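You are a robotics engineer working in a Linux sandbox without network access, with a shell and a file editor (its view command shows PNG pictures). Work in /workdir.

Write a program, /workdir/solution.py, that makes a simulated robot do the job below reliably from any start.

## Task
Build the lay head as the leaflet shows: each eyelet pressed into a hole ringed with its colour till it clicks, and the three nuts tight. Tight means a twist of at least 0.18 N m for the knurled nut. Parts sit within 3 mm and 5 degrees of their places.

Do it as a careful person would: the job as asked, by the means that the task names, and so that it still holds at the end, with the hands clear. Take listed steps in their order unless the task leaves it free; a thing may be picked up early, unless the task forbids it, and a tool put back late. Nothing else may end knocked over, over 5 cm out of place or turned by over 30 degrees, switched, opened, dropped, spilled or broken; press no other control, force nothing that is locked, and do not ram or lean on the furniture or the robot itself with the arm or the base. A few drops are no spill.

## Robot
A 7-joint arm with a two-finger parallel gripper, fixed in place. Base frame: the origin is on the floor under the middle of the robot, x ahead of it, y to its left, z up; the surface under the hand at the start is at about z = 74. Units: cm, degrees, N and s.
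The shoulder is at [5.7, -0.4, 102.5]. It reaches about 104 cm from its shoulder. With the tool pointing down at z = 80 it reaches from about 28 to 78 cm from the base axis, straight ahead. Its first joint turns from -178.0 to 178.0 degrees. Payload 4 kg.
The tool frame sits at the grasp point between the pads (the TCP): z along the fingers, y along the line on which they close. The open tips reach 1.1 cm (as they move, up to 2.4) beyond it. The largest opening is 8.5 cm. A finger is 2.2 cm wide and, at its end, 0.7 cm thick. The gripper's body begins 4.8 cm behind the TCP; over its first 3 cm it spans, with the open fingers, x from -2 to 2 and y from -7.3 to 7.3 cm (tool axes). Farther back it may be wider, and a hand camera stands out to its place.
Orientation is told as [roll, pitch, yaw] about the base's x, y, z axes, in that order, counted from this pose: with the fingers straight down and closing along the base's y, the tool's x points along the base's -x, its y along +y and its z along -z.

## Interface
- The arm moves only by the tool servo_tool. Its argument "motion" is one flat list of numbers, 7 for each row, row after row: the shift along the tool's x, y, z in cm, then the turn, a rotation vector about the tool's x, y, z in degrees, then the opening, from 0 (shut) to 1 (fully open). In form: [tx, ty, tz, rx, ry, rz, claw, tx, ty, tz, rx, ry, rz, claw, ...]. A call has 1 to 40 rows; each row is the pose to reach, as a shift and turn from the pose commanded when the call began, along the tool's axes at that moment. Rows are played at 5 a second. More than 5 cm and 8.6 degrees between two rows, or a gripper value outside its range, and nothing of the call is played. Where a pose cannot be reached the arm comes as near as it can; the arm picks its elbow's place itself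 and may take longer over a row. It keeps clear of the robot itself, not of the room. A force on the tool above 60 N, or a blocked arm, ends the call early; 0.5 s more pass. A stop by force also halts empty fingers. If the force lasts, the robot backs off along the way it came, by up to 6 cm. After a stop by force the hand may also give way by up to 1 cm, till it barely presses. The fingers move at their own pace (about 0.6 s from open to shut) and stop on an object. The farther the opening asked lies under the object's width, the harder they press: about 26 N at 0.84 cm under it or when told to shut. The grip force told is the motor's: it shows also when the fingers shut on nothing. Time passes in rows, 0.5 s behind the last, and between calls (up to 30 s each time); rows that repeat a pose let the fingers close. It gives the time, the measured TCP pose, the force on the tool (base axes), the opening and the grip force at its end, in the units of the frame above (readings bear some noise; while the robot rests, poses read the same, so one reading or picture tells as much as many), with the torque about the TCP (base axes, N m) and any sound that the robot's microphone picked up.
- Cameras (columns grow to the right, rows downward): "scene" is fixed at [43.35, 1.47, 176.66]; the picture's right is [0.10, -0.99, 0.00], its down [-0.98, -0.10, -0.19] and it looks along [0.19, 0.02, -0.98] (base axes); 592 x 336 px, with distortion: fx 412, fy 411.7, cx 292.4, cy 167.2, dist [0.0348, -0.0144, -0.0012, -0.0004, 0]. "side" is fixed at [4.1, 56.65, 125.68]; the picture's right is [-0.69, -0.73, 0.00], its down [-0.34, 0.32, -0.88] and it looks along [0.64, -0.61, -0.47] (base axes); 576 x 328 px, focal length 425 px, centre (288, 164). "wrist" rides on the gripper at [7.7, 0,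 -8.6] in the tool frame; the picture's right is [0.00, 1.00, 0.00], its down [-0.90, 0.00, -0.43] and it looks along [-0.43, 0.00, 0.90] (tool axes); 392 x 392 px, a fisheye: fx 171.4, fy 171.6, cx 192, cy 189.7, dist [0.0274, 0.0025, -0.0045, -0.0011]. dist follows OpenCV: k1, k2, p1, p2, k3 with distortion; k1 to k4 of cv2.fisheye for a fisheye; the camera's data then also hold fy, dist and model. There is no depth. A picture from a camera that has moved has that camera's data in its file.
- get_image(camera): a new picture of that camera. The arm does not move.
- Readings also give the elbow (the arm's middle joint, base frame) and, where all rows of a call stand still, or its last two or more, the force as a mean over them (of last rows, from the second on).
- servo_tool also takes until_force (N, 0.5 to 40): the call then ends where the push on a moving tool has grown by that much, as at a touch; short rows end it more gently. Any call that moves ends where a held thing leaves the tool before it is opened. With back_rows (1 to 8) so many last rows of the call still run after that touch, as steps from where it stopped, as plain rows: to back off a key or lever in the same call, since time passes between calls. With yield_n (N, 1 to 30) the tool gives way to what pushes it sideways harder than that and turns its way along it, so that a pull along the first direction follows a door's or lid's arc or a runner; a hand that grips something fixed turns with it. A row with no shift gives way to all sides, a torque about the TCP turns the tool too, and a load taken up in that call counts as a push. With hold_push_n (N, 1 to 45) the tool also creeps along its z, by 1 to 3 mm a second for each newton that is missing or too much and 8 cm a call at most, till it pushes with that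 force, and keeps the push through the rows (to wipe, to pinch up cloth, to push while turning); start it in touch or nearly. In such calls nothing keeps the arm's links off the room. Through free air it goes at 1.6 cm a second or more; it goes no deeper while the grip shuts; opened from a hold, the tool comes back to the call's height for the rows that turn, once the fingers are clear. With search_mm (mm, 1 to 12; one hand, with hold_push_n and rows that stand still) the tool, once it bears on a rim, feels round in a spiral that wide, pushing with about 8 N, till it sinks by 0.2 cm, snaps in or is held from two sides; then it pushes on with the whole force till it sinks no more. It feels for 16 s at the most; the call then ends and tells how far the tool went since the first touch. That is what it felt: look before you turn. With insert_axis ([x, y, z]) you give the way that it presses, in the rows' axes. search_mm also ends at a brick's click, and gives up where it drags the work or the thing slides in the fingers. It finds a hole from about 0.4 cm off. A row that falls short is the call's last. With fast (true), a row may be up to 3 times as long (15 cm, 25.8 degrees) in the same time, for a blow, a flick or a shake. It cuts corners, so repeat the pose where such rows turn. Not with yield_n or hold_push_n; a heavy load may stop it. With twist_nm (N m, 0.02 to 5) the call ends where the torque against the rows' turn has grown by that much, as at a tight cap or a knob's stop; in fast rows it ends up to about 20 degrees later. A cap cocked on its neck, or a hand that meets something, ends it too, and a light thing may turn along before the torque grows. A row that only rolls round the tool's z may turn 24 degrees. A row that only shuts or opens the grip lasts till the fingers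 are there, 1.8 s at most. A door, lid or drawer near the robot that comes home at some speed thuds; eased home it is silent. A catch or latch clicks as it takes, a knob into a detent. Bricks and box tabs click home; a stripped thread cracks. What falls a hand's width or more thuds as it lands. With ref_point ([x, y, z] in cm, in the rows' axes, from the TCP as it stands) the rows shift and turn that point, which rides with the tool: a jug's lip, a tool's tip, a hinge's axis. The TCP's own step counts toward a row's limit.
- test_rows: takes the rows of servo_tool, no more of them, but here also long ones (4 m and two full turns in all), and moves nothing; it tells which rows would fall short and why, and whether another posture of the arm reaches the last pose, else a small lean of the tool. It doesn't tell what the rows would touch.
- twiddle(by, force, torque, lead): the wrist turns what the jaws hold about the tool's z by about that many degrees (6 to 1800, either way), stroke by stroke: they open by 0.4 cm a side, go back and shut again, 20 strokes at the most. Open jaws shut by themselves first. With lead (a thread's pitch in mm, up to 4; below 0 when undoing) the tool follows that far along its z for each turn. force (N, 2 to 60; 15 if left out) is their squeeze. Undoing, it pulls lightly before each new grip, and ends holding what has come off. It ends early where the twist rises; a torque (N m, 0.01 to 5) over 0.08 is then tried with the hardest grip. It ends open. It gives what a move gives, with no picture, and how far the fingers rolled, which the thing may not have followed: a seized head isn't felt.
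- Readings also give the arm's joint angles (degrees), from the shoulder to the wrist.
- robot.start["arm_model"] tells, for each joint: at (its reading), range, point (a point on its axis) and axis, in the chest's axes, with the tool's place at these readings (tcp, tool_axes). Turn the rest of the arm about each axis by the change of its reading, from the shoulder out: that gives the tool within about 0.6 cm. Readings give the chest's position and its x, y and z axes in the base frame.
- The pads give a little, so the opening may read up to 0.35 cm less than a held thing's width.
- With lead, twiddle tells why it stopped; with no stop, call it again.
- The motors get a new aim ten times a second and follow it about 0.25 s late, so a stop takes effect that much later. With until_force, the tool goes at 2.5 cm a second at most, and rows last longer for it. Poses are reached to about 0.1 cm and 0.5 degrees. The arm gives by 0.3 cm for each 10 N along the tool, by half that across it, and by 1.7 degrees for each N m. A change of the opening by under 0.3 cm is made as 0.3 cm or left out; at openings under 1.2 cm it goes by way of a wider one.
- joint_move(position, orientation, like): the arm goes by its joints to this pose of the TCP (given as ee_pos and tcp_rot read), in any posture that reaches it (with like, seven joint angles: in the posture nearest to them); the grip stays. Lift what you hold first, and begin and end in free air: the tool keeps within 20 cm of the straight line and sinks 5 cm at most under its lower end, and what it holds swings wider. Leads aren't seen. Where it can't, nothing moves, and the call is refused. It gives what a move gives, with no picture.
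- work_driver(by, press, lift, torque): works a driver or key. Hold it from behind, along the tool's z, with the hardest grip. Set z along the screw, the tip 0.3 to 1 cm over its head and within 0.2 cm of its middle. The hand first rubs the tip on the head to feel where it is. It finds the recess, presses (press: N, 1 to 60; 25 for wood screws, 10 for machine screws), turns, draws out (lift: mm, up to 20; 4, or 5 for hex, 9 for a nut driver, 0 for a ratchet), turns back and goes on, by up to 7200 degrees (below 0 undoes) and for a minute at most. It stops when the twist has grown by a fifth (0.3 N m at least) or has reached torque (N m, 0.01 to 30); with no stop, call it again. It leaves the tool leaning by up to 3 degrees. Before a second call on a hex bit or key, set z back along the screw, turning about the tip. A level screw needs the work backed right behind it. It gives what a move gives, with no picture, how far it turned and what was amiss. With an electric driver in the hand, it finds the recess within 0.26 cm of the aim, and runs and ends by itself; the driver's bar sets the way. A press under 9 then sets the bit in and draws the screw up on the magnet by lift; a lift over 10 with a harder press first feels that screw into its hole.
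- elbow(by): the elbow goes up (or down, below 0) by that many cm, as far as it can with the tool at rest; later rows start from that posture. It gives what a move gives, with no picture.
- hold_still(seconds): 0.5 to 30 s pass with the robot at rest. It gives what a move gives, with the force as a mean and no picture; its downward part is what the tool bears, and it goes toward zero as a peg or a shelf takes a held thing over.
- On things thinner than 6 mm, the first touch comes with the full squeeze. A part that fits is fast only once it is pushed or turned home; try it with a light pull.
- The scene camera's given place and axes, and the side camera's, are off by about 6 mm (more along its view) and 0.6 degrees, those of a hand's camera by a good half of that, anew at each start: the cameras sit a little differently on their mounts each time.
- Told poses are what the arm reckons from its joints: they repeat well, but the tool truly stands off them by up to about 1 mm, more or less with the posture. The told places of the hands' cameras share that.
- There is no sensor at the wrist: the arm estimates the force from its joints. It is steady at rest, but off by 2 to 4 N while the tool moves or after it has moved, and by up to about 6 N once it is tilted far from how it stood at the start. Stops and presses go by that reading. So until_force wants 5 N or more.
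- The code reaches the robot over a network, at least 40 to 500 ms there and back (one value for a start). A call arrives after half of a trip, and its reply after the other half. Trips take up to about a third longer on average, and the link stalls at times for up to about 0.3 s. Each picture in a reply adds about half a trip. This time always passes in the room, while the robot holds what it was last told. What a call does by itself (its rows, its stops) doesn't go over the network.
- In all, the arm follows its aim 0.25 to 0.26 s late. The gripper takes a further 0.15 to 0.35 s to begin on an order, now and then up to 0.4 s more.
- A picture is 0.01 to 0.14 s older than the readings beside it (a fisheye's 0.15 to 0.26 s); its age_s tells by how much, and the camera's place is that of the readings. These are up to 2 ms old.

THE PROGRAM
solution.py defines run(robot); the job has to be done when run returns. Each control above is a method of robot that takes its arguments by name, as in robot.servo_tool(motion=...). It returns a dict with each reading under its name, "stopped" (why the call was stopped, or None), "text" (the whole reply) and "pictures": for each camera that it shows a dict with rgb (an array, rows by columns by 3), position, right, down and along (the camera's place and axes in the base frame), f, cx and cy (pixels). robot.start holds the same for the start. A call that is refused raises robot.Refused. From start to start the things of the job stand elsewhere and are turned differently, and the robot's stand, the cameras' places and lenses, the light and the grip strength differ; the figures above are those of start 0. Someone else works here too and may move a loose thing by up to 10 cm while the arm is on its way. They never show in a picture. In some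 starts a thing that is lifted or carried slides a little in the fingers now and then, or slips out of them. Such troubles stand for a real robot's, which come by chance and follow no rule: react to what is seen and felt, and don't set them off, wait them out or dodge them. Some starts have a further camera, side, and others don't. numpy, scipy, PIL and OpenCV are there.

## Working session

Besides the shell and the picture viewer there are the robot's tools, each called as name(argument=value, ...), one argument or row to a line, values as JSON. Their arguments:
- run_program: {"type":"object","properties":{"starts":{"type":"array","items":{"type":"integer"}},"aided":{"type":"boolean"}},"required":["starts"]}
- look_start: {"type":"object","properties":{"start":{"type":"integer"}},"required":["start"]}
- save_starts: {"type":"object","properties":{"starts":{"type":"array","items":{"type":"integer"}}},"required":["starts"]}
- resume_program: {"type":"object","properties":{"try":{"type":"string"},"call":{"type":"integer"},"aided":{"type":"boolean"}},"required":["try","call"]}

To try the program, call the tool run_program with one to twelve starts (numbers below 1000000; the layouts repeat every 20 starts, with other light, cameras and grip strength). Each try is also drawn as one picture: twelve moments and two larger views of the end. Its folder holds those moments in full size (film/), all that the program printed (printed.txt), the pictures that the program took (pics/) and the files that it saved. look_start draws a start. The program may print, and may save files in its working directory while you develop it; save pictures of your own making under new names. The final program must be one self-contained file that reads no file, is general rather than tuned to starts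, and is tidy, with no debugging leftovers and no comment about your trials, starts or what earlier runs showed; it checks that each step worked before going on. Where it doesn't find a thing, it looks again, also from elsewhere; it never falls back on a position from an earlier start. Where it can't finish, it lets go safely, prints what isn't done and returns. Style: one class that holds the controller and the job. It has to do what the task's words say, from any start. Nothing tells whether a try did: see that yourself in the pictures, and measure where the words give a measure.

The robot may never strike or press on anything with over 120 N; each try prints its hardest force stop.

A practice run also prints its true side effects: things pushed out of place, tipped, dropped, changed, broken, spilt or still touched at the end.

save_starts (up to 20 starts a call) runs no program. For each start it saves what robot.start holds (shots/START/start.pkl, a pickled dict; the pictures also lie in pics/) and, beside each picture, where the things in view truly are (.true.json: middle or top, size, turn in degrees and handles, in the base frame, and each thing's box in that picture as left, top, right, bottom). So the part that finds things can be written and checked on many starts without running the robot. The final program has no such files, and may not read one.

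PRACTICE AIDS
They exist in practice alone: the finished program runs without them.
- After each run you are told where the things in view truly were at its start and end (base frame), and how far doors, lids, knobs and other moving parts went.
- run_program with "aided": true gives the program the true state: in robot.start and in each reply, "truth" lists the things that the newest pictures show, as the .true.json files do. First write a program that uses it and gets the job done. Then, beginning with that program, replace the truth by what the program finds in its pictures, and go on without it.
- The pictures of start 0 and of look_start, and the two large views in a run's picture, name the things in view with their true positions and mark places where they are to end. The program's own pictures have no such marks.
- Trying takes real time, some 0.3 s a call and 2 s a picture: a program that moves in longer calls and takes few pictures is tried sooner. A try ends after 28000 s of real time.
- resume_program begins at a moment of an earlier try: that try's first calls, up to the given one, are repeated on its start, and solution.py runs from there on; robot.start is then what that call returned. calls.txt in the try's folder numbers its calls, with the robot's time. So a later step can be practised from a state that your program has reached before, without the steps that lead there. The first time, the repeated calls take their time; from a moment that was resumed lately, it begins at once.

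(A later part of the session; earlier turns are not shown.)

```bash
cd /workdir; ls dev; cat dev/mk.sh; wc -l dev/p*.py; cat dev/p1_head.py
```

```text
ba0.py
base.py
col1.py
crop.py
ed.py
geo.py
lg.sh
meas.py
meas2.py
mk.sh
p1_head.py
p2_vision.py
p2b_stray.py
p3_ctrl.py
p3_v1.py.bak
p3_v2.py.bak
p4_test.py
show.py
st1.py
st2.py
st3.py
sum.py
t1.py
t10.py
t2.py
t3.py
t4.py
t5.py
t6.py
t7.py
t8.py
t9.py
tail_log.py
vt.py
x_drop.py
x_drop2.py
x_reach.py
x_torque.py
#!/bin/bash
# mk.sh [clean|extra file]
cd /workdir
if [ "$1" = clean ]; then cat dev/p1_head.py dev/p2_vision.py dev/p2b_stray.py dev/p3_ctrl.py > solution.py
else cat dev/p1_head.py dev/p2_vision.py dev/p2b_stray.py dev/p3_ctrl.py $1 dev/tail_log.py > solution.py; fi
cd /tmp && python3 -c "exec(open('/workdir/solution.py').read())" && wc -l /workdir/solution.py
  245 dev/p1_head.py
  391 dev/p2_vision.py
  126 dev/p2b_stray.py
  660 dev/p3_ctrl.py
    5 dev/p4_test.py
 1427 total
"""Builds the lay head: eyelets, spacers, die carrier, nuts and closing die, in the leaflet's order.

All places come from the wrist camera, whose mount is first calibrated on the lay plate.
Units: cm, degrees, N. A pose is a pair (position, rotation matrix) in the base frame; a stance is a
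pose of the hand, written as (x, y, z, yaw, tilt).
"""
from functools import partial
from itertools import islice, product
from types import SimpleNamespace

import cv2
import numpy as np
from scipy.optimize import least_squares
from scipy.spatial.transform import Rotation

UP = np.array([0.0, 0.0, 1.0])
FINGERS_DOWN = np.diag([-1.0, 1.0, -1.0])

# The arm and its hand.
SHOULDER = np.array([6.0, 0.0, 102.5])
WRIST_TO_TCP = 30.95
LEAST_REACH, EASY_REACH, FULL_REACH = 34.0, 72.0, 73.2      # shoulder to wrist
WORK_POSTURE = [-35, 50, -80, 85, -130, -90, -40]   # wrist flipped, so joint 7 is mid-range
STIFFNESS = 18.0                               # N per cm that the arm gives
LEAST_TILT, MOST_TILT = -16, 64                # of the hand, when it turns a fallen part up
FULL_GAP, PAD_HALF_WIDTH = 8.5, 1.1
LENS = np.array([7.7, 0.0, -8.68])
LENS_AXES = np.array([[0.0, 1.0, 0.0], [-0.90259, 0.0, -0.43051], [-0.43051, 0.0, 0.90259]])

TABLE_LEVEL = 74.0                              # roughly; a touch on the plate refines it

# The lay plate; its frame is in the middle of its top face, with x towards a stud.
PLATE_RADIUS, PLATE_HEIGHT = 11.0, 2.2
STUD_CIRCLE, STUD_RADIUS, STUD_HEIGHT = 6.4, 0.4, 6.5
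STUDS = [(STUD_CIRCLE, a) for a in (0, 120, 240)]
HOLES = [(3.4, a) for a in (60, 180, 300)] + [(9.0, a) for a in range(20, 360, 40)]
RING_RADII, RING_HALF_WIDTH = [1.5] * 3 + [1.25] * 9, 0.13
ARM_THICKNESS, ARM_HALF_WIDTH = 0.8, 1.15

# The loose parts; a part's frame is in the middle of its top face. Each is a head (its radius and
# depth) on a stem (its radius). grip: how far the finger tips go down it; stored: its top above the
# table; seat: its top above the plate once fitted; entry: how far above that it meets its hole or stud.
FIELDS = ("radius", "bore", "head", "stem", "height", "grip", "stored", "seat", "entry")
PARTS = {kind: SimpleNamespace(**dict(zip(FIELDS, values))) for kind, values in {
    "pink":    (1.30, 0.63, 0.80, 0.80, 1.70, 0.68, 2.40, 0.80, 0.9),
    "white":   (1.05, 0.42, 0.80, 0.60, 1.70, 0.68, 2.40, 0.80, 0.9),
    "black":   (1.05, 0.42, 0.80, 0.60, 1.70, 0.68, 2.40, 0.80, 0.9),
    "spacer":  (0.80, 0.43, 5.00, 0.80, 5.00, 2.40, 5.80, 5.00, 6.5),
    "carrier": (2.58, 2.06, 1.40, 2.58, 2.20, 1.25, 2.20, 7.20, 1.5),
    "nut":     (1.39, 0.46, 1.35, 0.85, 2.15, 1.10, 2.95, 7.95, 0.7),
    "die":     (2.00, 1.15, 2.80, 2.00, 2.80, 1.20, 2.80, 8.60, 1.4),
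}.items()}
EYELETS = ("pink", "white", "black")
STEEL = ("spacer", "die")                       # polished, and alike at both ends

TRIES = 8                                       # of each step
NUT_PITCH, NUT_TORQUE = 1.25, 0.3               # mm, N m

TABLE_COLOUR = np.array([100.0, 104.0, 94.0])   # pictures are balanced to this
YELLOWNESS = np.array([0.5, 0.5, -1.0])
BRIGHTNESS = np.array([0.5, 0.7, 0.5])
EDGE_STRENGTH = 4.5                             # grey levels per pixel


# ---------------------------------------------------------------- geometry

def turn(vector):
    return Rotation.from_rotvec(vector, degrees=True).as_matrix()


def polar(radius, angle, z=0.0):
    angle = np.radians(angle)
    return np.stack(np.broadcast_arrays(radius * np.cos(angle), radius * np.sin(angle), z), -1)


def hand_rotation(yaw, tilt=0.0):
    """Fingers down, tilted away from the camera about the closing line, then turned by yaw."""
    return turn([0, 0, yaw]) @ turn([0, -tilt, 0]) @ FINGERS_DOWN


def pose_of(stance):
    return np.array(stance[:3], float), hand_rotation(*stance[3:])


def stance_of(pose, yaw_near):
    (x, y, z), rotation = pose
    yaw = np.degrees(np.arctan2(-rotation[0, 1], rotation[1, 1]))
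    tilt = np.degrees(np.arctan2(rotation[:, 2] @ polar(1.0, yaw), -rotation[2, 2]))
    return np.array([x, y, z, yaw_near + wrapped(yaw - yaw_near, 360), tilt])


def raised(stance, height):
    return stance + [0, 0, height, 0, 0]


def wrapped(angle, period):
    return (angle + period / 2) % period - period / 2


def bearing(point):
    return np.degrees(np.arctan2(point[1], point[0] - SHOULDER[0]))


def heading(rotation):
    return np.degrees(np.arctan2(rotation[1, 0], rotation[0, 0]))


def lean(rotation):
    return np.degrees(np.arccos(np.clip(rotation[2, 2], -1, 1)))


def apply(pose, points):
    return pose[0] + np.asarray(points, float) @ pose[1].T


def compose(first, second):
    return apply(first, second[0]), first[1] @ second[1]


def inverse(pose):
    return -pose[0] @ pose[1], pose[1].T


def relative(pose, points):
    return (np.asarray(points, float) - pose[0]) @ pose[1]


def level_distance(a, b):
    return np.linalg.norm((np.asarray(a) - b)[..., :2], axis=-1)


def on_level(eye, point, z):
    """Where the line of sight through a point meets the level z."""
    return eye + (point - eye) * (z - eye[2]) / (point[2] - eye[2])


def same_part(first, second):
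    return first.kind == second.kind and level_distance(first.pose[0], second.pose[0]) < 0.8


def tip_length(gap):
    """How far the finger tips reach beyond the TCP at this opening."""
    return np.interp(gap, [0, 1.7, 2.5, 3.83, 5.12, 6.8, 8.5], [2.37, 2.42, 2.37, 2.25, 2.06, 1.68, 1.06])


def wrist_of(stance):
    """The wrist's place as seen from the shoulder."""
    return stance[:3] - WRIST_TO_TCP * hand_rotation(*stance[3:])[:, 2] - SHOULDER


def reach(stance):
    return np.linalg.norm(wrist_of(stance))


def within_reach(stance):
    """The stance, drawn level towards the shoulder if the arm cannot get there."""
    wrist = wrist_of(stance)
    share = np.sqrt(FULL_REACH ** 2 - wrist[2] ** 2) / np.hypot(*wrist[:2])
    return stance + np.r_[wrist[:2] * min(share - 1, 0), 0, 0, 0]


def plan_grasp(kind, tilt, twist=0.0):
    """An upright part's pose in the tool frame; twist is the part's heading less the hand's yaw."""
    part, level = PARTS[kind], hand_rotation(0, tilt).T
    depth = max(part.grip - PAD_HALF_WIDTH * abs(np.sin(np.radians(tilt))), 0.65 * part.grip)
    return tip_length(2 * part.radius) * UP + depth * level[:, 2], level @ turn([0, 0, twist])


def grasp_angles(grasp):
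    """The tilt at which the hand holds the part upright, and the part's twist."""
    tilt = np.degrees(np.arctan2(-grasp[1][0, 2], -grasp[1][2, 2]))
    return tilt, heading(hand_rotation(0, tilt) @ grasp[1])


def holding_stance(grasp, top, yaw):
    tilt, _ = grasp_angles(grasp)
    return np.r_[top - hand_rotation(yaw, tilt) @ grasp[0], yaw, tilt]


def hand_boxes(gap):
    """The hand as boxes (low corner, high corner) in the tool frame, for its half with y > 0."""
    half, tip = gap / 2, tip_length(gap)
    return np.array([
        [[-1.1, half, tip - 3.8], [1.1, half + 0.75, tip]],
        [[-0.9, half, tip - 4.0], [0.9, half + 1.55, tip - 0.5]],
        [[-2.0, max(half - 1.2, 0), -5.0], [2.0, half + 3.2, tip - 3.7]],
        [[-2.0, 0, -8.0], [2.0, 7.0, -4.0]],
        [[-4.2, 0, -16.0], [4.2, 5.0, -7.0]],
    ])


def hand_clearance(tool, gap, obstacles):
    """The least distance between the hand with its camera and spheres (x, y, z, radius)."""
    boxes = np.concatenate([hand_boxes(gap), [[[5.0, 0, -13.0], [11.0, 2.2, -7.6]]]])
    points = relative(tool, obstacles[:, :3])
    points[:, 1] = np.abs(points[:, 1])
    outside = np.maximum(np.maximum(boxes[:, None, 0] - points, points - boxes[:, None, 1]), 0)
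    return (np.linalg.norm(outside, axis=-1) - obstacles[:, 3]).min()


def size_of(kind):
    return max(2 * PARTS[kind].radius, PARTS[kind].height)


def lowest(kind, pose):
    """The level of a part's lowest point."""
    part, (top, rotation) = PARTS[kind], pose
    return min(top[2] - depth * rotation[2, 2] - radius * np.hypot(*rotation[:2, 2])
               for depth, radius in ((0, part.radius), (part.head, part.radius), (part.height, part.stem)))


def plan_turn(kind, pose, yaw, tilt):
    """How a hand at these angles takes a part that lies anyhow, and how far it can turn it up.

    The plan holds the stance, the part's width between the fingers, how far their tips go below the
    point held, the tilt that brings the part nearest to upright and the lean that is left then.
    """
    part, rotation = PARTS[kind], hand_rotation(yaw, tilt)
    ahead, across, up = pose[1][:, 2] @ turn([0, 0, yaw])
    width = 2 * part.radius * np.hypot(ahead, up) + part.height * abs(across)
    held = apply(pose, -UP * (min(part.head / 2, 1.2) if abs(across) < 0.5 else part.height / 2))
    depth = min(held[2] - lowest(kind, pose) - PAD_HALF_WIDTH * abs(rotation[2, 0]), 1.0)
    place = held + (depth / -rotation[2, 2] - tip_length(width)) * rotation[:, 2]
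    forward = wrapped(np.degrees(np.arctan2(ahead, up)) - 40, 360) + 40
    last = np.clip(tilt + forward, LEAST_TILT, MOST_TILT)
    left = np.degrees(np.arccos(np.hypot(ahead, up) * np.cos(np.radians(tilt + forward - last)) - 1e-9))
    return SimpleNamespace(stance=np.r_[place, yaw, tilt], width=width, depth=depth, last=last, left=left)


def cylinders(kind, pose):
    """Upright cylinders (top, radius, height) that together fill a part."""
    part = PARTS[kind]
    if kind != "carrier":
        return [(pose[0], part.radius, part.height)]
    return [(pose[0], part.radius, part.height)] + [
        (apply(pose, polar(radius, angle, -part.head)), ARM_HALF_WIDTH, ARM_THICKNESS)
        for _, angle in STUDS for radius in np.linspace(2.8, STUD_CIRCLE, 5)]


def post(top, radius, height):
    """Spheres that stand for an upright cylinder."""
    rim = polar(max(radius - 0.3, 0), np.arange(0, 360, 30))
    return np.array([[*(top + point - depth * UP), 0.3]
                     for depth in np.arange(0.3, max(height, 0.4), 0.7) for point in rim])
```

```bash
cd /workdir; cat dev/p2_vision.py
```

```text
# ---------------------------------------------------------------- pictures

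def make_view(picture, tool, gap, mount):
    """A colour-balanced wrist picture with its gradients and the pose it was taken from."""
    image = picture["rgb"].astype(np.float32)
    pixels = image[20:200, 40:-40].reshape(-1, 3)
    high, low = pixels.max(1), pixels.min(1)
    dull = pixels[(high - low < 0.3 * high) & (high > 35) & (high < 200)]
    if len(dull) > 500:
        image *= (TABLE_COLOUR / np.median(dull, 0)).astype(np.float32)
    smooth = cv2.GaussianBlur(image, (0, 0), 0.6)
    view = SimpleNamespace(image=image, tool=tool, gap=gap, dist=np.array(picture["dist"]),
                           focal=np.array([picture["f"], picture["fy"]]),
                           centre=np.array([picture["cx"], picture["cy"]]),
                           gradient=[cv2.Scharr(smooth, -1, *d, scale=1 / 32) for d in ((1, 0), (0, 1))])
    set_mount(view, mount)
    return view


def set_mount(view, mount):
    """Places the lens; mount is its shift and turn from the nominal place, in the tool frame."""
    view.eye = apply(view.tool, LENS + mount[:3])
    view.axes = LENS_AXES @ turn(mount[3:]).T @ view.tool[1].T


def project(view, points):
    local = (np.asarray(points, float) - view.eye) @ view.axes.T
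    across = np.hypot(local[..., 0], local[..., 1]) + 1e-9
    angle = np.arctan2(across, local[..., 2])
    bent = angle * np.polyval([*view.dist[::-1], 1.0], np.minimum(angle, 1.4) ** 2)
    return local[..., :2] * (bent / across)[..., None] * view.focal + view.centre


def sample(image, pixels):
    grid = pixels.reshape(-1, pixels.shape[-2], 2).astype(np.float32)
    values = cv2.remap(image, grid, None, cv2.INTER_CUBIC, borderMode=cv2.BORDER_REPLICATE)
    return values.reshape(*pixels.shape[:-1], -1)


def in_sight(view, points):
    """Which points lie within the picture and are not hidden by the hand."""
    ray = points - view.eye
    seen = ray @ view.axes[2] > 0.5 * np.linalg.norm(ray, axis=-1)
    eye, ray = relative(view.tool, view.eye), ray @ view.tool[1] + 1e-9
    for side in ([1, 1, 1], [1, -1, 1]):
        for box in hand_boxes(view.gap) * side:
            first, second = (box[0] - eye) / ray, (box[1] - eye) / ray
            enter, leave = np.minimum(first, second).max(-1), np.maximum(first, second).min(-1)
            seen &= (enter > leave) | (enter > 1) | (leave < 0)
    return seen


def colour_at(view, points):
    """The median colour at those of the points that are in sight."""
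    seen = in_sight(view, points)
    if seen.sum() < 3:
        return np.full(3, np.nan)
    return np.median(sample(view.image, project(view, points[seen])), 0)


def ring_colour(view, centre, radius):
    return colour_at(view, centre + polar(radius, np.arange(0, 360, 15)))


def is_yellow(colour):
    red, green, blue = np.moveaxis(colour, -1, 0)
    return (red > 1.3 * blue) & (green > 1.2 * blue) & (red > 70)


def is_blue(colour):
    red, green, blue = np.moveaxis(colour, -1, 0)
    return (blue > 1.35 * red) & (blue > 1.12 * green)


def has_colour(view, kind, pose):
    """Whether the colours on a part's top and in its bore are those of its kind; glare may bleach the top."""
    part = PARTS[kind]
    top, bore = (colour_at(view, apply(pose, polar(radius, np.arange(0, 360, 15))))
                 for radius in ((part.radius + part.bore) / 2, 0.55 * part.bore))
    if kind == "nut":
        return is_yellow(top) and bore[1] < 0.7 * top[1]
    if kind == "carrier":
        return is_blue(top)
    if is_yellow(top) or is_blue(top + 15):
        return False
    if top[0] > 1.15 * top[1] + 5 or bore[0] > bore[1] + 17:
        return kind == "pink" and top[0] > 120
    return {"white": top[1] > 165 and bore[1] > 55, "black": top[1] < 155 and bore[1] < min(top[1], 80),
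            "pink": False}.get(kind, top[1] > 60 and bore[1] < 0.8 * top[1])


def plan_view(view, z, step):
    """The picture as seen from above on the level z: (image, places, which are in sight)."""
    half = 1.25 * (view.eye[2] - z)
    axis = np.arange(-half, half, step)
    places = np.stack(np.meshgrid(view.eye[0] + axis, view.eye[1] + axis, [z], indexing="ij"), -1)[:, :, 0]
    seen = in_sight(view, places[::4, ::4]).repeat(4, 0).repeat(4, 1)[:len(axis), :len(axis)]
    return sample(view.image, project(view, places)), places, seen


def find_circles(view, radii, z, least=0.3):
    """The centres of concentric level circles at height z, the clearest first, with their scores."""
    step = max(0.1, radii[0] / 22)
    image, places, seen = plan_view(view, z, step)
    pixel = (view.eye[2] - z) / view.focal[0] / step
    image = cv2.GaussianBlur(image, (0, 0), max(0.6 * pixel, 0.7))
    gx, gy = (cv2.Scharr(image, -1, *d, scale=max(pixel, 1) / 32) for d in ((0, 1), (1, 0)))
    weight = seen / ((gx * gx + gy * gy).sum(-1) + (1.5 * EDGE_STRENGTH) ** 2)
    field = [(gx * gx - gy * gy).sum(-1) * weight, 2 * (gx * gy).sum(-1) * weight]
    size = int(radii[0] / step) + 3
    x, y = np.mgrid[-size:size + 1, -size:size + 1]
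    rings = sum(np.exp(-2 * (np.hypot(x, y) - radius / step) ** 2) for radius in radii)
    doubled = 2 * np.arctan2(y, x)
    score = sum(cv2.filter2D(part, -1, rings * wave(doubled) / rings.sum(), borderType=cv2.BORDER_CONSTANT)
                for part, wave in zip(field, (np.cos, np.sin)))
    peaks = (score >= cv2.dilate(score, np.ones((size, size)))) & (score > least) & seen
    order = np.argsort(-score[peaks])
    return list(zip(places[peaks][order], score[peaks][order]))


# ---------------------------------------------------------------- edge models
# A model maps the lens's place to (edges, solids). An edge point is a row: place, tangent, outward
# normal, the colour weights of a signal that rises outwards (zero: any change of colour), and a
# group. Glare and blur shift the edges of a group alike. Group RIDGE is the middle of a painted line.
# A solid is an upright cylinder (x, y, bottom, top, radius) that may hide edges.

RIDGE, OUTLINE, BORE, SIDE, BRIGHT, DARK = range(6)


def circle(centre, radius, group=OUTLINE, signal=(0, 0, 0), angles=None):
    if angles is None:
        angles = np.linspace(0, 360, int(np.clip(32 * radius, 20, 160)), endpoint=False)
    outward = polar(1.0, angles)
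    return np.hstack([centre + radius * outward, polar(1.0, angles + 90), outward,
                      np.tile([*signal, group], (len(angles), 1))])


def line(start, end, outward, count, group=OUTLINE):
    along = (end - start) / np.linalg.norm(end - start)
    return np.hstack([np.linspace(start, end, count), np.tile([*along, *outward, 0, 0, 0, group], (count, 1))])


def flanks(radius, top, bottom, eye, density):
    """The two straight edges of an upright cylinder, with so many points to a centimetre."""
    distance = np.hypot(*eye[:2])
    if distance < 2 * radius:
        return []
    sides = polar(1.0, np.degrees(np.arctan2(eye[1], eye[0]) + np.array([-1, 1]) * np.arccos(radius / distance)))
    return [line(radius * side + top * UP, radius * side + bottom * UP, side, 2 + int(density * (top - bottom)), SIDE)
            for side in sides]


def part_model(kind, eye):
    """The edges of a loose part, for a lens at eye in the part's frame."""
    part = PARTS[kind]
    edges = [circle(0 * UP, part.radius), circle(0 * UP, part.bore, BORE)]
    solids = [(0, 0, -part.head, 0, part.radius), (0, 0, -part.height, -part.head, part.stem)]
    if kind == "carrier":
        for _, angle in STUDS:
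            hole, side = polar(STUD_CIRCLE, angle, -part.head), polar(1.0, angle + 90)
            edges += [circle(hole, 0.43, BORE), circle(hole, ARM_HALF_WIDTH, angles=angle + np.linspace(-90, 90, 13))]
            edges += [line(polar(3.0, angle, -part.head) + s * ARM_HALF_WIDTH * side,
                           hole + s * ARM_HALF_WIDTH * side, s * side, 12) for s in (-1, 1)]
        return np.vstack(edges), solids
    if kind == "die":
        return np.vstack(edges), solids
    edges += [circle(-part.head * UP, part.radius, SIDE), *flanks(part.radius, 0, -part.head, eye, 2)]
    return np.vstack(edges), solids


def plate_model(eye, eyelets, solids):
    """The plate's rim and painted rings, and the heads of the eyelets (kind, seat) that are in."""
    rim = circle(0 * UP, PLATE_RADIUS, OUTLINE, -YELLOWNESS)
    edges = [rim[((eye - rim[:, :3]) * rim[:, 6:9]).sum(1) < 0.5]]
    for hole, radius in zip(HOLES, RING_RADII):
        centre = polar(*hole)
        kind = next((kind for kind, seat in eyelets if level_distance(seat[0], centre) < 0.5), None)
        if kind is None:
            edges.append(circle(centre, radius, RIDGE, YELLOWNESS))
            continue
        part, group = PARTS[kind], DARK if kind == "black" else BRIGHT
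        top = circle(centre + part.head * UP, part.radius, group, YELLOWNESS)
        behind = eye + (top[:, :3] - eye) * eye[2] / (eye[2] - part.head)
        edges += [circle(centre, radius + RING_HALF_WIDTH, group, YELLOWNESS),
                  top[level_distance(behind, centre) > radius + RING_HALF_WIDTH + 0.05]]
        solids = solids + [(*centre[:2], 0, part.head, part.radius + 0.15)]
    return np.vstack(edges), solids


def hidden(points, eye, solids):
    """Which points have one of the solids between them and the eye."""
    x, y, bottom, top, radius = np.array(solids, float).T[:, :, None]
    ray = eye - points + 1e-9
    low, high = (bottom + 0.03 - points[:, 2]) / ray[:, 2], (top - 0.03 - points[:, 2]) / ray[:, 2]
    enter, leave = np.maximum(np.minimum(low, high), 0), np.minimum(np.maximum(low, high), 1)
    dx, dy = points[:, 0] - x, points[:, 1] - y
    nearest = np.clip(-(dx * ray[:, 0] + dy * ray[:, 1]) / (ray[:, :2] ** 2).sum(1), enter, leave)
    return ((enter < leave) & (np.hypot(dx + nearest * ray[:, 0], dy + nearest * ray[:, 1]) < radius - 0.03)).any(0)


def visible_edges(view, model, pose):
    """The model's edge points in sight, with their pixels and their normals in the picture."""
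    eye = relative(pose, view.eye)
    edges, solids = model(eye)
    edges = edges[~hidden(edges[:, :3], eye, solids) & in_sight(view, apply(pose, edges[:, :3]))]
    pixels, along, outward = (project(view, apply(pose, edges[:, :3] + 0.01 * shift))
                              for shift in (0, edges[:, 3:6], edges[:, 6:9]))
    normals = (along - pixels)[:, ::-1] * [1, -1]
    normals *= np.where(((outward - pixels) * normals).sum(1) < 0, -1, 1)[:, None]
    return edges, pixels, normals / (np.linalg.norm(normals, axis=1, keepdims=True) + 1e-12)


def edge_response(view, edges, normals, pixels):
    """How strongly the picture changes across each edge point, at a row of pixels for each."""
    def change(places):
        return sum(sample(view.gradient[i], places) * normals[:, i, None, None] for i in (0, 1))

    ridge, signal = edges[:, 12, None, None] == RIDGE, edges[:, None, 9:12]
    beside = 1.5 * ridge * normals[:, None]
    across = change(pixels + beside)
    if ridge.any():
        across = np.where(ridge, (across - change(pixels - beside)) / 2, across)
    return np.where(signal.any(-1), (across * signal).sum(-1), np.linalg.norm(across, axis=-1))


def match_edges(view, edges, pixels, normals, span):
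    """The nearest clear edge across each point: its offset in pixels, and whether there is one."""
    offsets = np.arange(-span - 0.25, span + 0.26, 0.25)
    response = edge_response(view, edges, normals, pixels[:, None] + offsets[:, None] * normals[:, None])
    before, middle, after = response[:, :-2], response[:, 1:-1], response[:, 2:]
    peaks = (middle >= before) & (middle > after) & (middle > EDGE_STRENGTH)
    merit = peaks * np.sqrt(np.abs(middle)) * np.exp(-(offsets[1:-1] / span) ** 2)
    best = np.arange(len(edges)), merit.argmax(1)
    fraction = 0.5 * (before - after)[best] / np.minimum((before - 2 * middle + after)[best], -1e-6)
    return offsets[1:-1][best[1]] + 0.25 * np.clip(fraction, -1, 1), peaks[best]


def shift_scores(view, edges, pixels, normals, shifts):
    """How well the edge points suit the picture, for each of some shifts in pixels."""
    response = edge_response(view, edges, normals, pixels[:, None] + shifts)
    return np.sqrt(np.clip(response, 0, 8 * EDGE_STRENGTH)).mean(0)


def misses(match, pose):
    """How many pixels each matched edge point lies off its edge."""
    return ((project(match.view, apply(pose, match.edges[:, :3])) - match.targets) * match.normals).sum(1)


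def miss_slopes(match, pose):
    """How the misses change with the model's shift, with its turn and with the swell of each group."""
    points = apply(pose, match.edges[:, :3])
    moved = project(match.view, points + 0.001 * np.eye(3)[:, None]) - project(match.view, points)
    shift = 1000 * (moved * match.normals).sum(-1).T
    return np.hstack([shift, np.radians(np.cross(points - pose[0], shift)), match.edges[:, 12:] == np.arange(6)])


def fit_edges(views, model, pose, freedom, search=0):
    """Moves a model onto the pictures' edges; freedom is how far (x, y, z, three turns) may plausibly go.

    With search, it first looks that many pixels around. The result holds the pose and, as quality,
    the share of the visible edge points that lie on an edge.
    """
    spread = np.r_[freedom, np.full(6, 0.25)]
    free, state = spread > 0, np.zeros(len(spread))

    def posed():
        return pose[0] + state[:3], turn(state[3:6]) @ pose[1]

    def swell(edges):
        return state[6 + edges[:, 12].astype(int)]

    def pair_up(view, span):
        edges, pixels, normals = visible_edges(view, model, posed())
        if len(edges) < 15:
            return None
        if span > 2:
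            shifts = np.mgrid[-search:search + 0.1:0.7, -search:search + 0.1:0.7].reshape(2, -1).T
            found = np.full(len(edges), True)
            targets = pixels + shifts[shift_scores(view, edges, pixels, normals, shifts).argmax()]
        else:
            pixels = pixels + swell(edges)[:, None] * normals
            offsets, found = match_edges(view, edges, pixels, normals, span)
            targets = pixels + offsets[:, None] * normals
        return SimpleNamespace(view=view, edges=edges[found], normals=normals[found], targets=targets[found], found=found)

    for span in [6.0] * bool(search) + [2.0, 1.5, 1.25, 1.0]:
        matches = [pair_up(view, span) for view in views]
        if not all(matches):
            return SimpleNamespace(pose=pose, quality=0.0)
        miss = np.concatenate([misses(match, posed()) + swell(match.edges) for match in matches])
        slopes = np.vstack([miss_slopes(match, posed()) for match in matches])[:, free]
        step, prior = np.zeros(free.sum()), spread[free] ** -2.0
        for _ in range(6):
            weighted = slopes.T / ((0.3 * span + 0.2) ** 2 + (miss + slopes @ step) ** 2)
            step = -np.linalg.solve(weighted @ slopes + np.diag(prior), weighted @ miss + prior * state[free])
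        state[free] += step
    for match in matches:
        match.targets -= swell(match.edges)[:, None] * match.normals
    return SimpleNamespace(pose=posed(), quality=np.mean([match.found.mean() for match in matches]), matches=matches)


def fit_part(views, kind, pose, freedom, search=0):
    return fit_edges(views, lambda eye: part_model(kind, eye), pose, freedom, search)


def fit_in_fingers(view, kind, pose):
    """The fit of a held part, which may have slid down from where it was."""
    view = SimpleNamespace(**{**vars(view), "gap": FULL_GAP})
    fits = [fit_part([view], kind, (pose[0] - slide * UP, pose[1]), (0.03, 0.03, 0.2, 0, 0, 0))
            for slide in np.arange(-0.2, PARTS[kind].grip, 0.2)]
    return max(fits, key=lambda fit: fit.quality - 0.1 * abs(fit.pose[0][2] - pose[0][2]))


def carrier_heading(view, top):
    """Which way the carrier's arms point, and how much of them shows blue there."""
    angles = np.arange(-60, 60, 2.0)
    spokes = np.array([polar(r, angles + a + side, -PARTS["carrier"].head)
                       for _, a in STUDS for r in (4.0, 5.2) for side in (-8, 0, 8)]).swapaxes(0, 1)
    blue = is_blue(sample(view.image, project(view, top + spokes))).mean(1)
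    mean = np.angle((blue * np.exp(3j * np.radians(angles))).sum(), deg=True) / 3
    return mean, blue.max() - blue.min()


def find_parts(view, kind, z):
    """The fits of all upright parts of a kind whose top is at about z."""
    part, fits = PARTS[kind], []
    for top, _ in find_circles(view, (part.radius, part.bore), z)[:30]:
        if not has_colour(view, kind, (top, np.eye(3))):
            continue
        yaw, arms = carrier_heading(view, top) if kind == "carrier" else (0, 1)
        if arms > 0.5:
            freedom = (1, 1, 0.05, 0, 0, 5 * (kind == "carrier"))
            fits.append(fit_part([view], kind, (top, turn([0, 0, yaw])), freedom, search=2))
    return [fit for fit in fits if fit.quality > 0.75]


def find_stored_parts(view, table):
    """The parts of all kinds in a picture; where two claim one spot, a far larger or else the clearer one wins."""
    items = [SimpleNamespace(kind=kind, pose=fit.pose, quality=fit.quality, sightings=1)
             for kind, part in PARTS.items() for fit in find_parts(view, kind, table + part.stored)]
    rays = [item.pose[0] - view.eye for item in items]
    spots = [(ray / np.linalg.norm(ray), PARTS[item.kind].radius / np.linalg.norm(ray), item.quality)
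             for item, ray in zip(items, rays)]
    return [item for item, (ray, size, quality) in zip(items, spots)
            if not any(np.linalg.norm(other_ray - ray) < other_size
                       and (other_size > 1.4 * size or other_size > size / 1.4 and other_quality > quality)
                       for other_ray, other_size, other_quality in spots)]


def find_plate(view, z):
    """Rough poses of the plate, from its yellow disc and the pattern of its holes."""
    poses = []
    for centre, _ in find_circles(view, (PLATE_RADIUS,), z, least=0.15)[:3]:
        if is_yellow(ring_colour(view, centre, PLATE_RADIUS - 0.5)):
            angles = np.arange(-60, 60, 1.0)
            spots = np.array([polar(radius, angles + angle) + offset for radius, angle in HOLES
                              for offset in polar(1.1, np.arange(0, 360, 45))]
                             + [polar(radius, angles + angle) for radius, angle in HOLES] * 4).swapaxes(0, 1)
            colours = sample(view.image, project(view, centre + spots))
            other = (~is_yellow(colours) & in_sight(view, centre + spots)).mean(1)
            best = angles[np.convolve(np.tile(other, 3), np.hanning(11), "same")[120:240].argmax()]
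            poses += [(centre, turn([0, 0, (best + step + 60) % 120 - 60])) for step in (0, 40, 80)]
    return poses


def adjust_mount(fits, plate):
    """The camera mount and plate pose that suit all the fits together, and the typical miss in pixels."""
    matches = [match for fit in fits for match in fit.matches]

    def posed(values):
        return plate[0] + [*values[6:8], 0], turn([0, 0, values[8]]) @ plate[1]

    def errors(values):
        for match in matches:
            set_mount(match.view, values[:6])
        return np.concatenate([misses(match, posed(values)) for match in matches])

    best = least_squares(lambda values: np.r_[errors(values), 0.5 * values[:6]], np.zeros(9),
                         loss="soft_l1", f_scale=0.3).x
    return best[:6], posed(best), np.median(np.abs(errors(best)))


def ring_kinds(views, plate):
    """The colours of the painted rings, told against the yellow round them: three black, three pink."""
    red, green, _ = np.transpose([
        np.nanmean([ring_colour(view, centre, radius) - ring_colour(view, centre, radius + 0.45) for view in views], 0)
        for centre, radius in zip((apply(plate, polar(*hole)) for hole in HOLES), RING_RADII)])
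    black = np.argsort(red)[:3]
    pink = [index for index in np.argsort(green - 0.5 * red) if index not in black][:3]
    return ["black" if index in black else "pink" if index in pink else "white" for index in range(len(HOLES))]
```

```bash
cd /workdir; cat dev/p2b_stray.py
```

```text
# ---------------------------------------------------------------- dropped parts

def outline_model(kind, eye):
    """The outline and the bore of an eyelet or a nut in any attitude, for a lens at eye in the part's frame."""
    part = PARTS[kind]
    solids = [(0, 0, -part.head, 0, part.radius), (0, 0, -part.height, -part.head, part.stem)]
    edges = np.vstack([edge for _, _, bottom, top, radius in solids for edge in
                       (circle(top * UP, radius), circle(bottom * UP, radius), *flanks(radius, top, bottom, eye, 3.5))])
    edges = edges[~hidden(2 * (edges[:, :3] + 0.06 * edges[:, 6:9]) - eye, eye, solids)]
    ends = [z for z, facing in ((0, eye[2]), (-part.height, -eye[2])) if facing > 0.4 * np.linalg.norm(eye)]
    return np.vstack([edges] + [circle(z * UP, part.bore, BORE, BRIGHTNESS) for z in ends]), solids


def gleam_model(kind, up, eye):
    """The edges of the stripe in which a lying steel part mirrors the ceiling; up and eye are in the part's frame."""
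    part = PARTS[kind]
    middle = np.angle(sum(np.exp(1j * np.arctan2(y, x)) for x, y, _ in (up, eye)), deg=True)
    edges = [line(polar(part.radius, middle + side), polar(part.radius, middle + side, -part.height),
                  polar(1.0, middle + 3 * side), int(5 * part.height), SIDE) for side in (-45, 45)]
    edges += [circle(z * UP, part.radius, angles=middle + np.linspace(-35, 35, int(12 * part.radius)))
              for z in (0, -part.height)]
    return np.vstack(edges), [(0, 0, -part.height, 0, part.radius)]


def stray_model(kind, rotation):
    if kind == "carrier" or lean(rotation) < 1:
        return partial(part_model, kind)
    return partial(gleam_model, kind, rotation[2]) if kind in STEEL else partial(outline_model, kind)


def may_be(kind, colour):
    """Whether a colour could be that of a kind of part, however it lies."""
    red, green, blue = np.moveaxis(colour, -1, 0)
    if kind == "nut":
        return is_yellow(colour)
    if kind == "carrier":
        return is_blue(colour)
    if kind == "black":
        return (green < 150) & ~is_yellow(colour + 15) & ~is_blue(colour + 15)
    if kind == "pink":
        return (red > 135) & (blue > 0.75 * green) & (red > green + 8)
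    return (red > 130) & (blue > 0.7 * green) & (red < 1.15 * green + 5)


def stray_mask(view, kind, known):
    """The pixels that stand out in a kind's colour, other than those on paper or on known cylinders."""
    around = cv2.medianBlur(np.clip(view.image, 0, 255).astype(np.uint8), 2 * int(20 * PARTS[kind].radius) + 1)
    coloured = (may_be(kind, view.image) & (around.min(-1) < 135)).astype(np.float32)
    contrast = np.clip(np.linalg.norm(view.image - around, axis=-1) / 30 - 0.6, 0, 1)
    textured = np.linalg.norm(view.gradient, axis=(0, 3)) > 1.3 * EDGE_STRENGTH
    mask = np.maximum(coloured * contrast, cv2.erode(coloured, np.ones((7, 7))) * textured)
    for top, radius, height in known:
        rims = top + polar(radius + 0.2, np.arange(0, 360, 30), np.array([[0], [-height]])).reshape(-1, 3)
        cv2.fillConvexPoly(mask, cv2.convexHull(project(view, rims).round().astype(np.int32)), 0)
    return mask


def stray_spots(views, kind, centre, known):
    """The places round a point of the table at which the views agree on the kind's colour, the clearest first."""
    places = centre + np.moveaxis(np.mgrid[-18:18:0.25, -18:18:0.25, 0.8:10:0.4], 0, -1)
    joint, count = 1.0, 0
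    for view in views:
        blur = 0.3 * size_of(kind) * view.focal[0] / (view.eye[2] - centre[2])
        shares = sample(cv2.GaussianBlur(stray_mask(view, kind, known), (0, 0), blur), project(view, places))[..., 0]
        seen = in_sight(view, places[1::3, 1::3]).repeat(3, 0).repeat(3, 1)
        joint, count = joint * np.where(seen, np.maximum(shares, 0), 0.2), count + seen
    shares = joint ** (1 / len(views)) * (count > 1)
    level, share = shares.argmax(-1), shares.max(-1)
    peaks = (share >= cv2.dilate(share, np.ones((9, 9)))) & (share > 0.06)
    return places[(*np.nonzero(peaks), level[peaks])][np.argsort(-share[peaks])]


def attitudes(kind):
    """Rotations that cover the ways in which a part may come to rest, in groups of like lean."""
    if kind == "carrier":
        return [[turn(axis) @ turn([0, 0, yaw]) for yaw in range(0, 120, 6)]
                for axis in [0 * UP, *polar(14, np.arange(0, 360, 45))]]
    steps = {0: 360, 30: 45, 62: 20, 90: 12, 120: 30, 150: 60, 180: 360}
    return [[turn(polar(angle, side)) for side in range(0, 360, step)] for angle, step in steps.items()
            if angle <= 90 or kind not in STEEL]


def fit_stray(views, kind, spot, table):
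    """The best fit of a part at a spot, in whatever attitude; its quality counts only close matches."""
    part = PARTS[kind]
    offsets = np.mgrid[-4:5, -4:5, -3:4].reshape(3, -1).T * [0.08, 0.08, 0.18] * size_of(kind) ** 0.7
    rings = polar((part.radius + part.bore) / 2, np.arange(0, 360, 20), np.array([[0], [-part.head / 2]]))

    def placed(rotation):
        top = spot + (part.head + part.height) / 4 * (1 - max(rotation[2, 2], 0)) * rotation[:, 2]
        scores = np.zeros(len(offsets))
        for view in views:
            seen = visible_edges(view, stray_model(kind, rotation), (top, rotation))
            if len(seen[0]):
                scores += shift_scores(view, *seen, project(view, spot + offsets) - project(view, spot))
        scores *= lowest(kind, (top, rotation)) + offsets[:, 2] > table - 0.3
        return [(scores[level].max(), (top + offsets[level][scores[level].argmax()], rotation))
                for level in (offsets[:, 2] < -0.4, np.abs(offsets[:, 2]) <= 0.4, offsets[:, 2] > 0.4)]

    def refined(pose):
        model, tilt = stray_model(kind, pose[1]), 10 * (lean(pose[1]) > 1)
        for _ in range(2):
            fit = fit_edges(views, model, pose, (0.5, 0.5, 0.5, tilt, tilt, 10))
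            pose = fit.pose
        coloured = np.mean([may_be(kind, sample(view.image, project(view, apply(pose, rings)))) for view in views], (0, 2))
        if not fit.quality or coloured.max() < 0.55 or lowest(kind, pose) < table - 0.35:
            return SimpleNamespace(pose=pose, quality=0.0)
        close = [np.exp(-2 * misses(match, pose) ** 2).sum() / len(match.found) for match in fit.matches]
        return SimpleNamespace(pose=pose, quality=np.mean(close))

    starts = [pose for group in attitudes(kind)
              for _, pose in sorted(sum(map(placed, group), []), key=lambda pair: -pair[0])[:4]]
    return max(map(refined, starts), key=lambda fit: fit.quality + 0.03 * (lean(fit.pose[1]) < 1))


def find_strays(views, kind, plate, known):
    """Fits of the parts of a kind that the views show resting within reach, other than the known things."""
    table = plate[2] - PLATE_HEIGHT
    centre = np.r_[np.mean([view.tool[0][:2] for view in views], 0), table]
    spots = [spot for spot in stray_spots(views, kind, centre, known) if 27 < level_distance(spot, SHOULDER) < 85]
    for spot in spots[:10]:
        fit = fit_stray([view for view in views if in_sight(view, spot)] or views, kind, spot, table)
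        if fit.quality > 0.52 and (lowest(kind, fit.pose) < table + 2.6 or level_distance(spot, plate) < PLATE_RADIUS):
            yield fit
```

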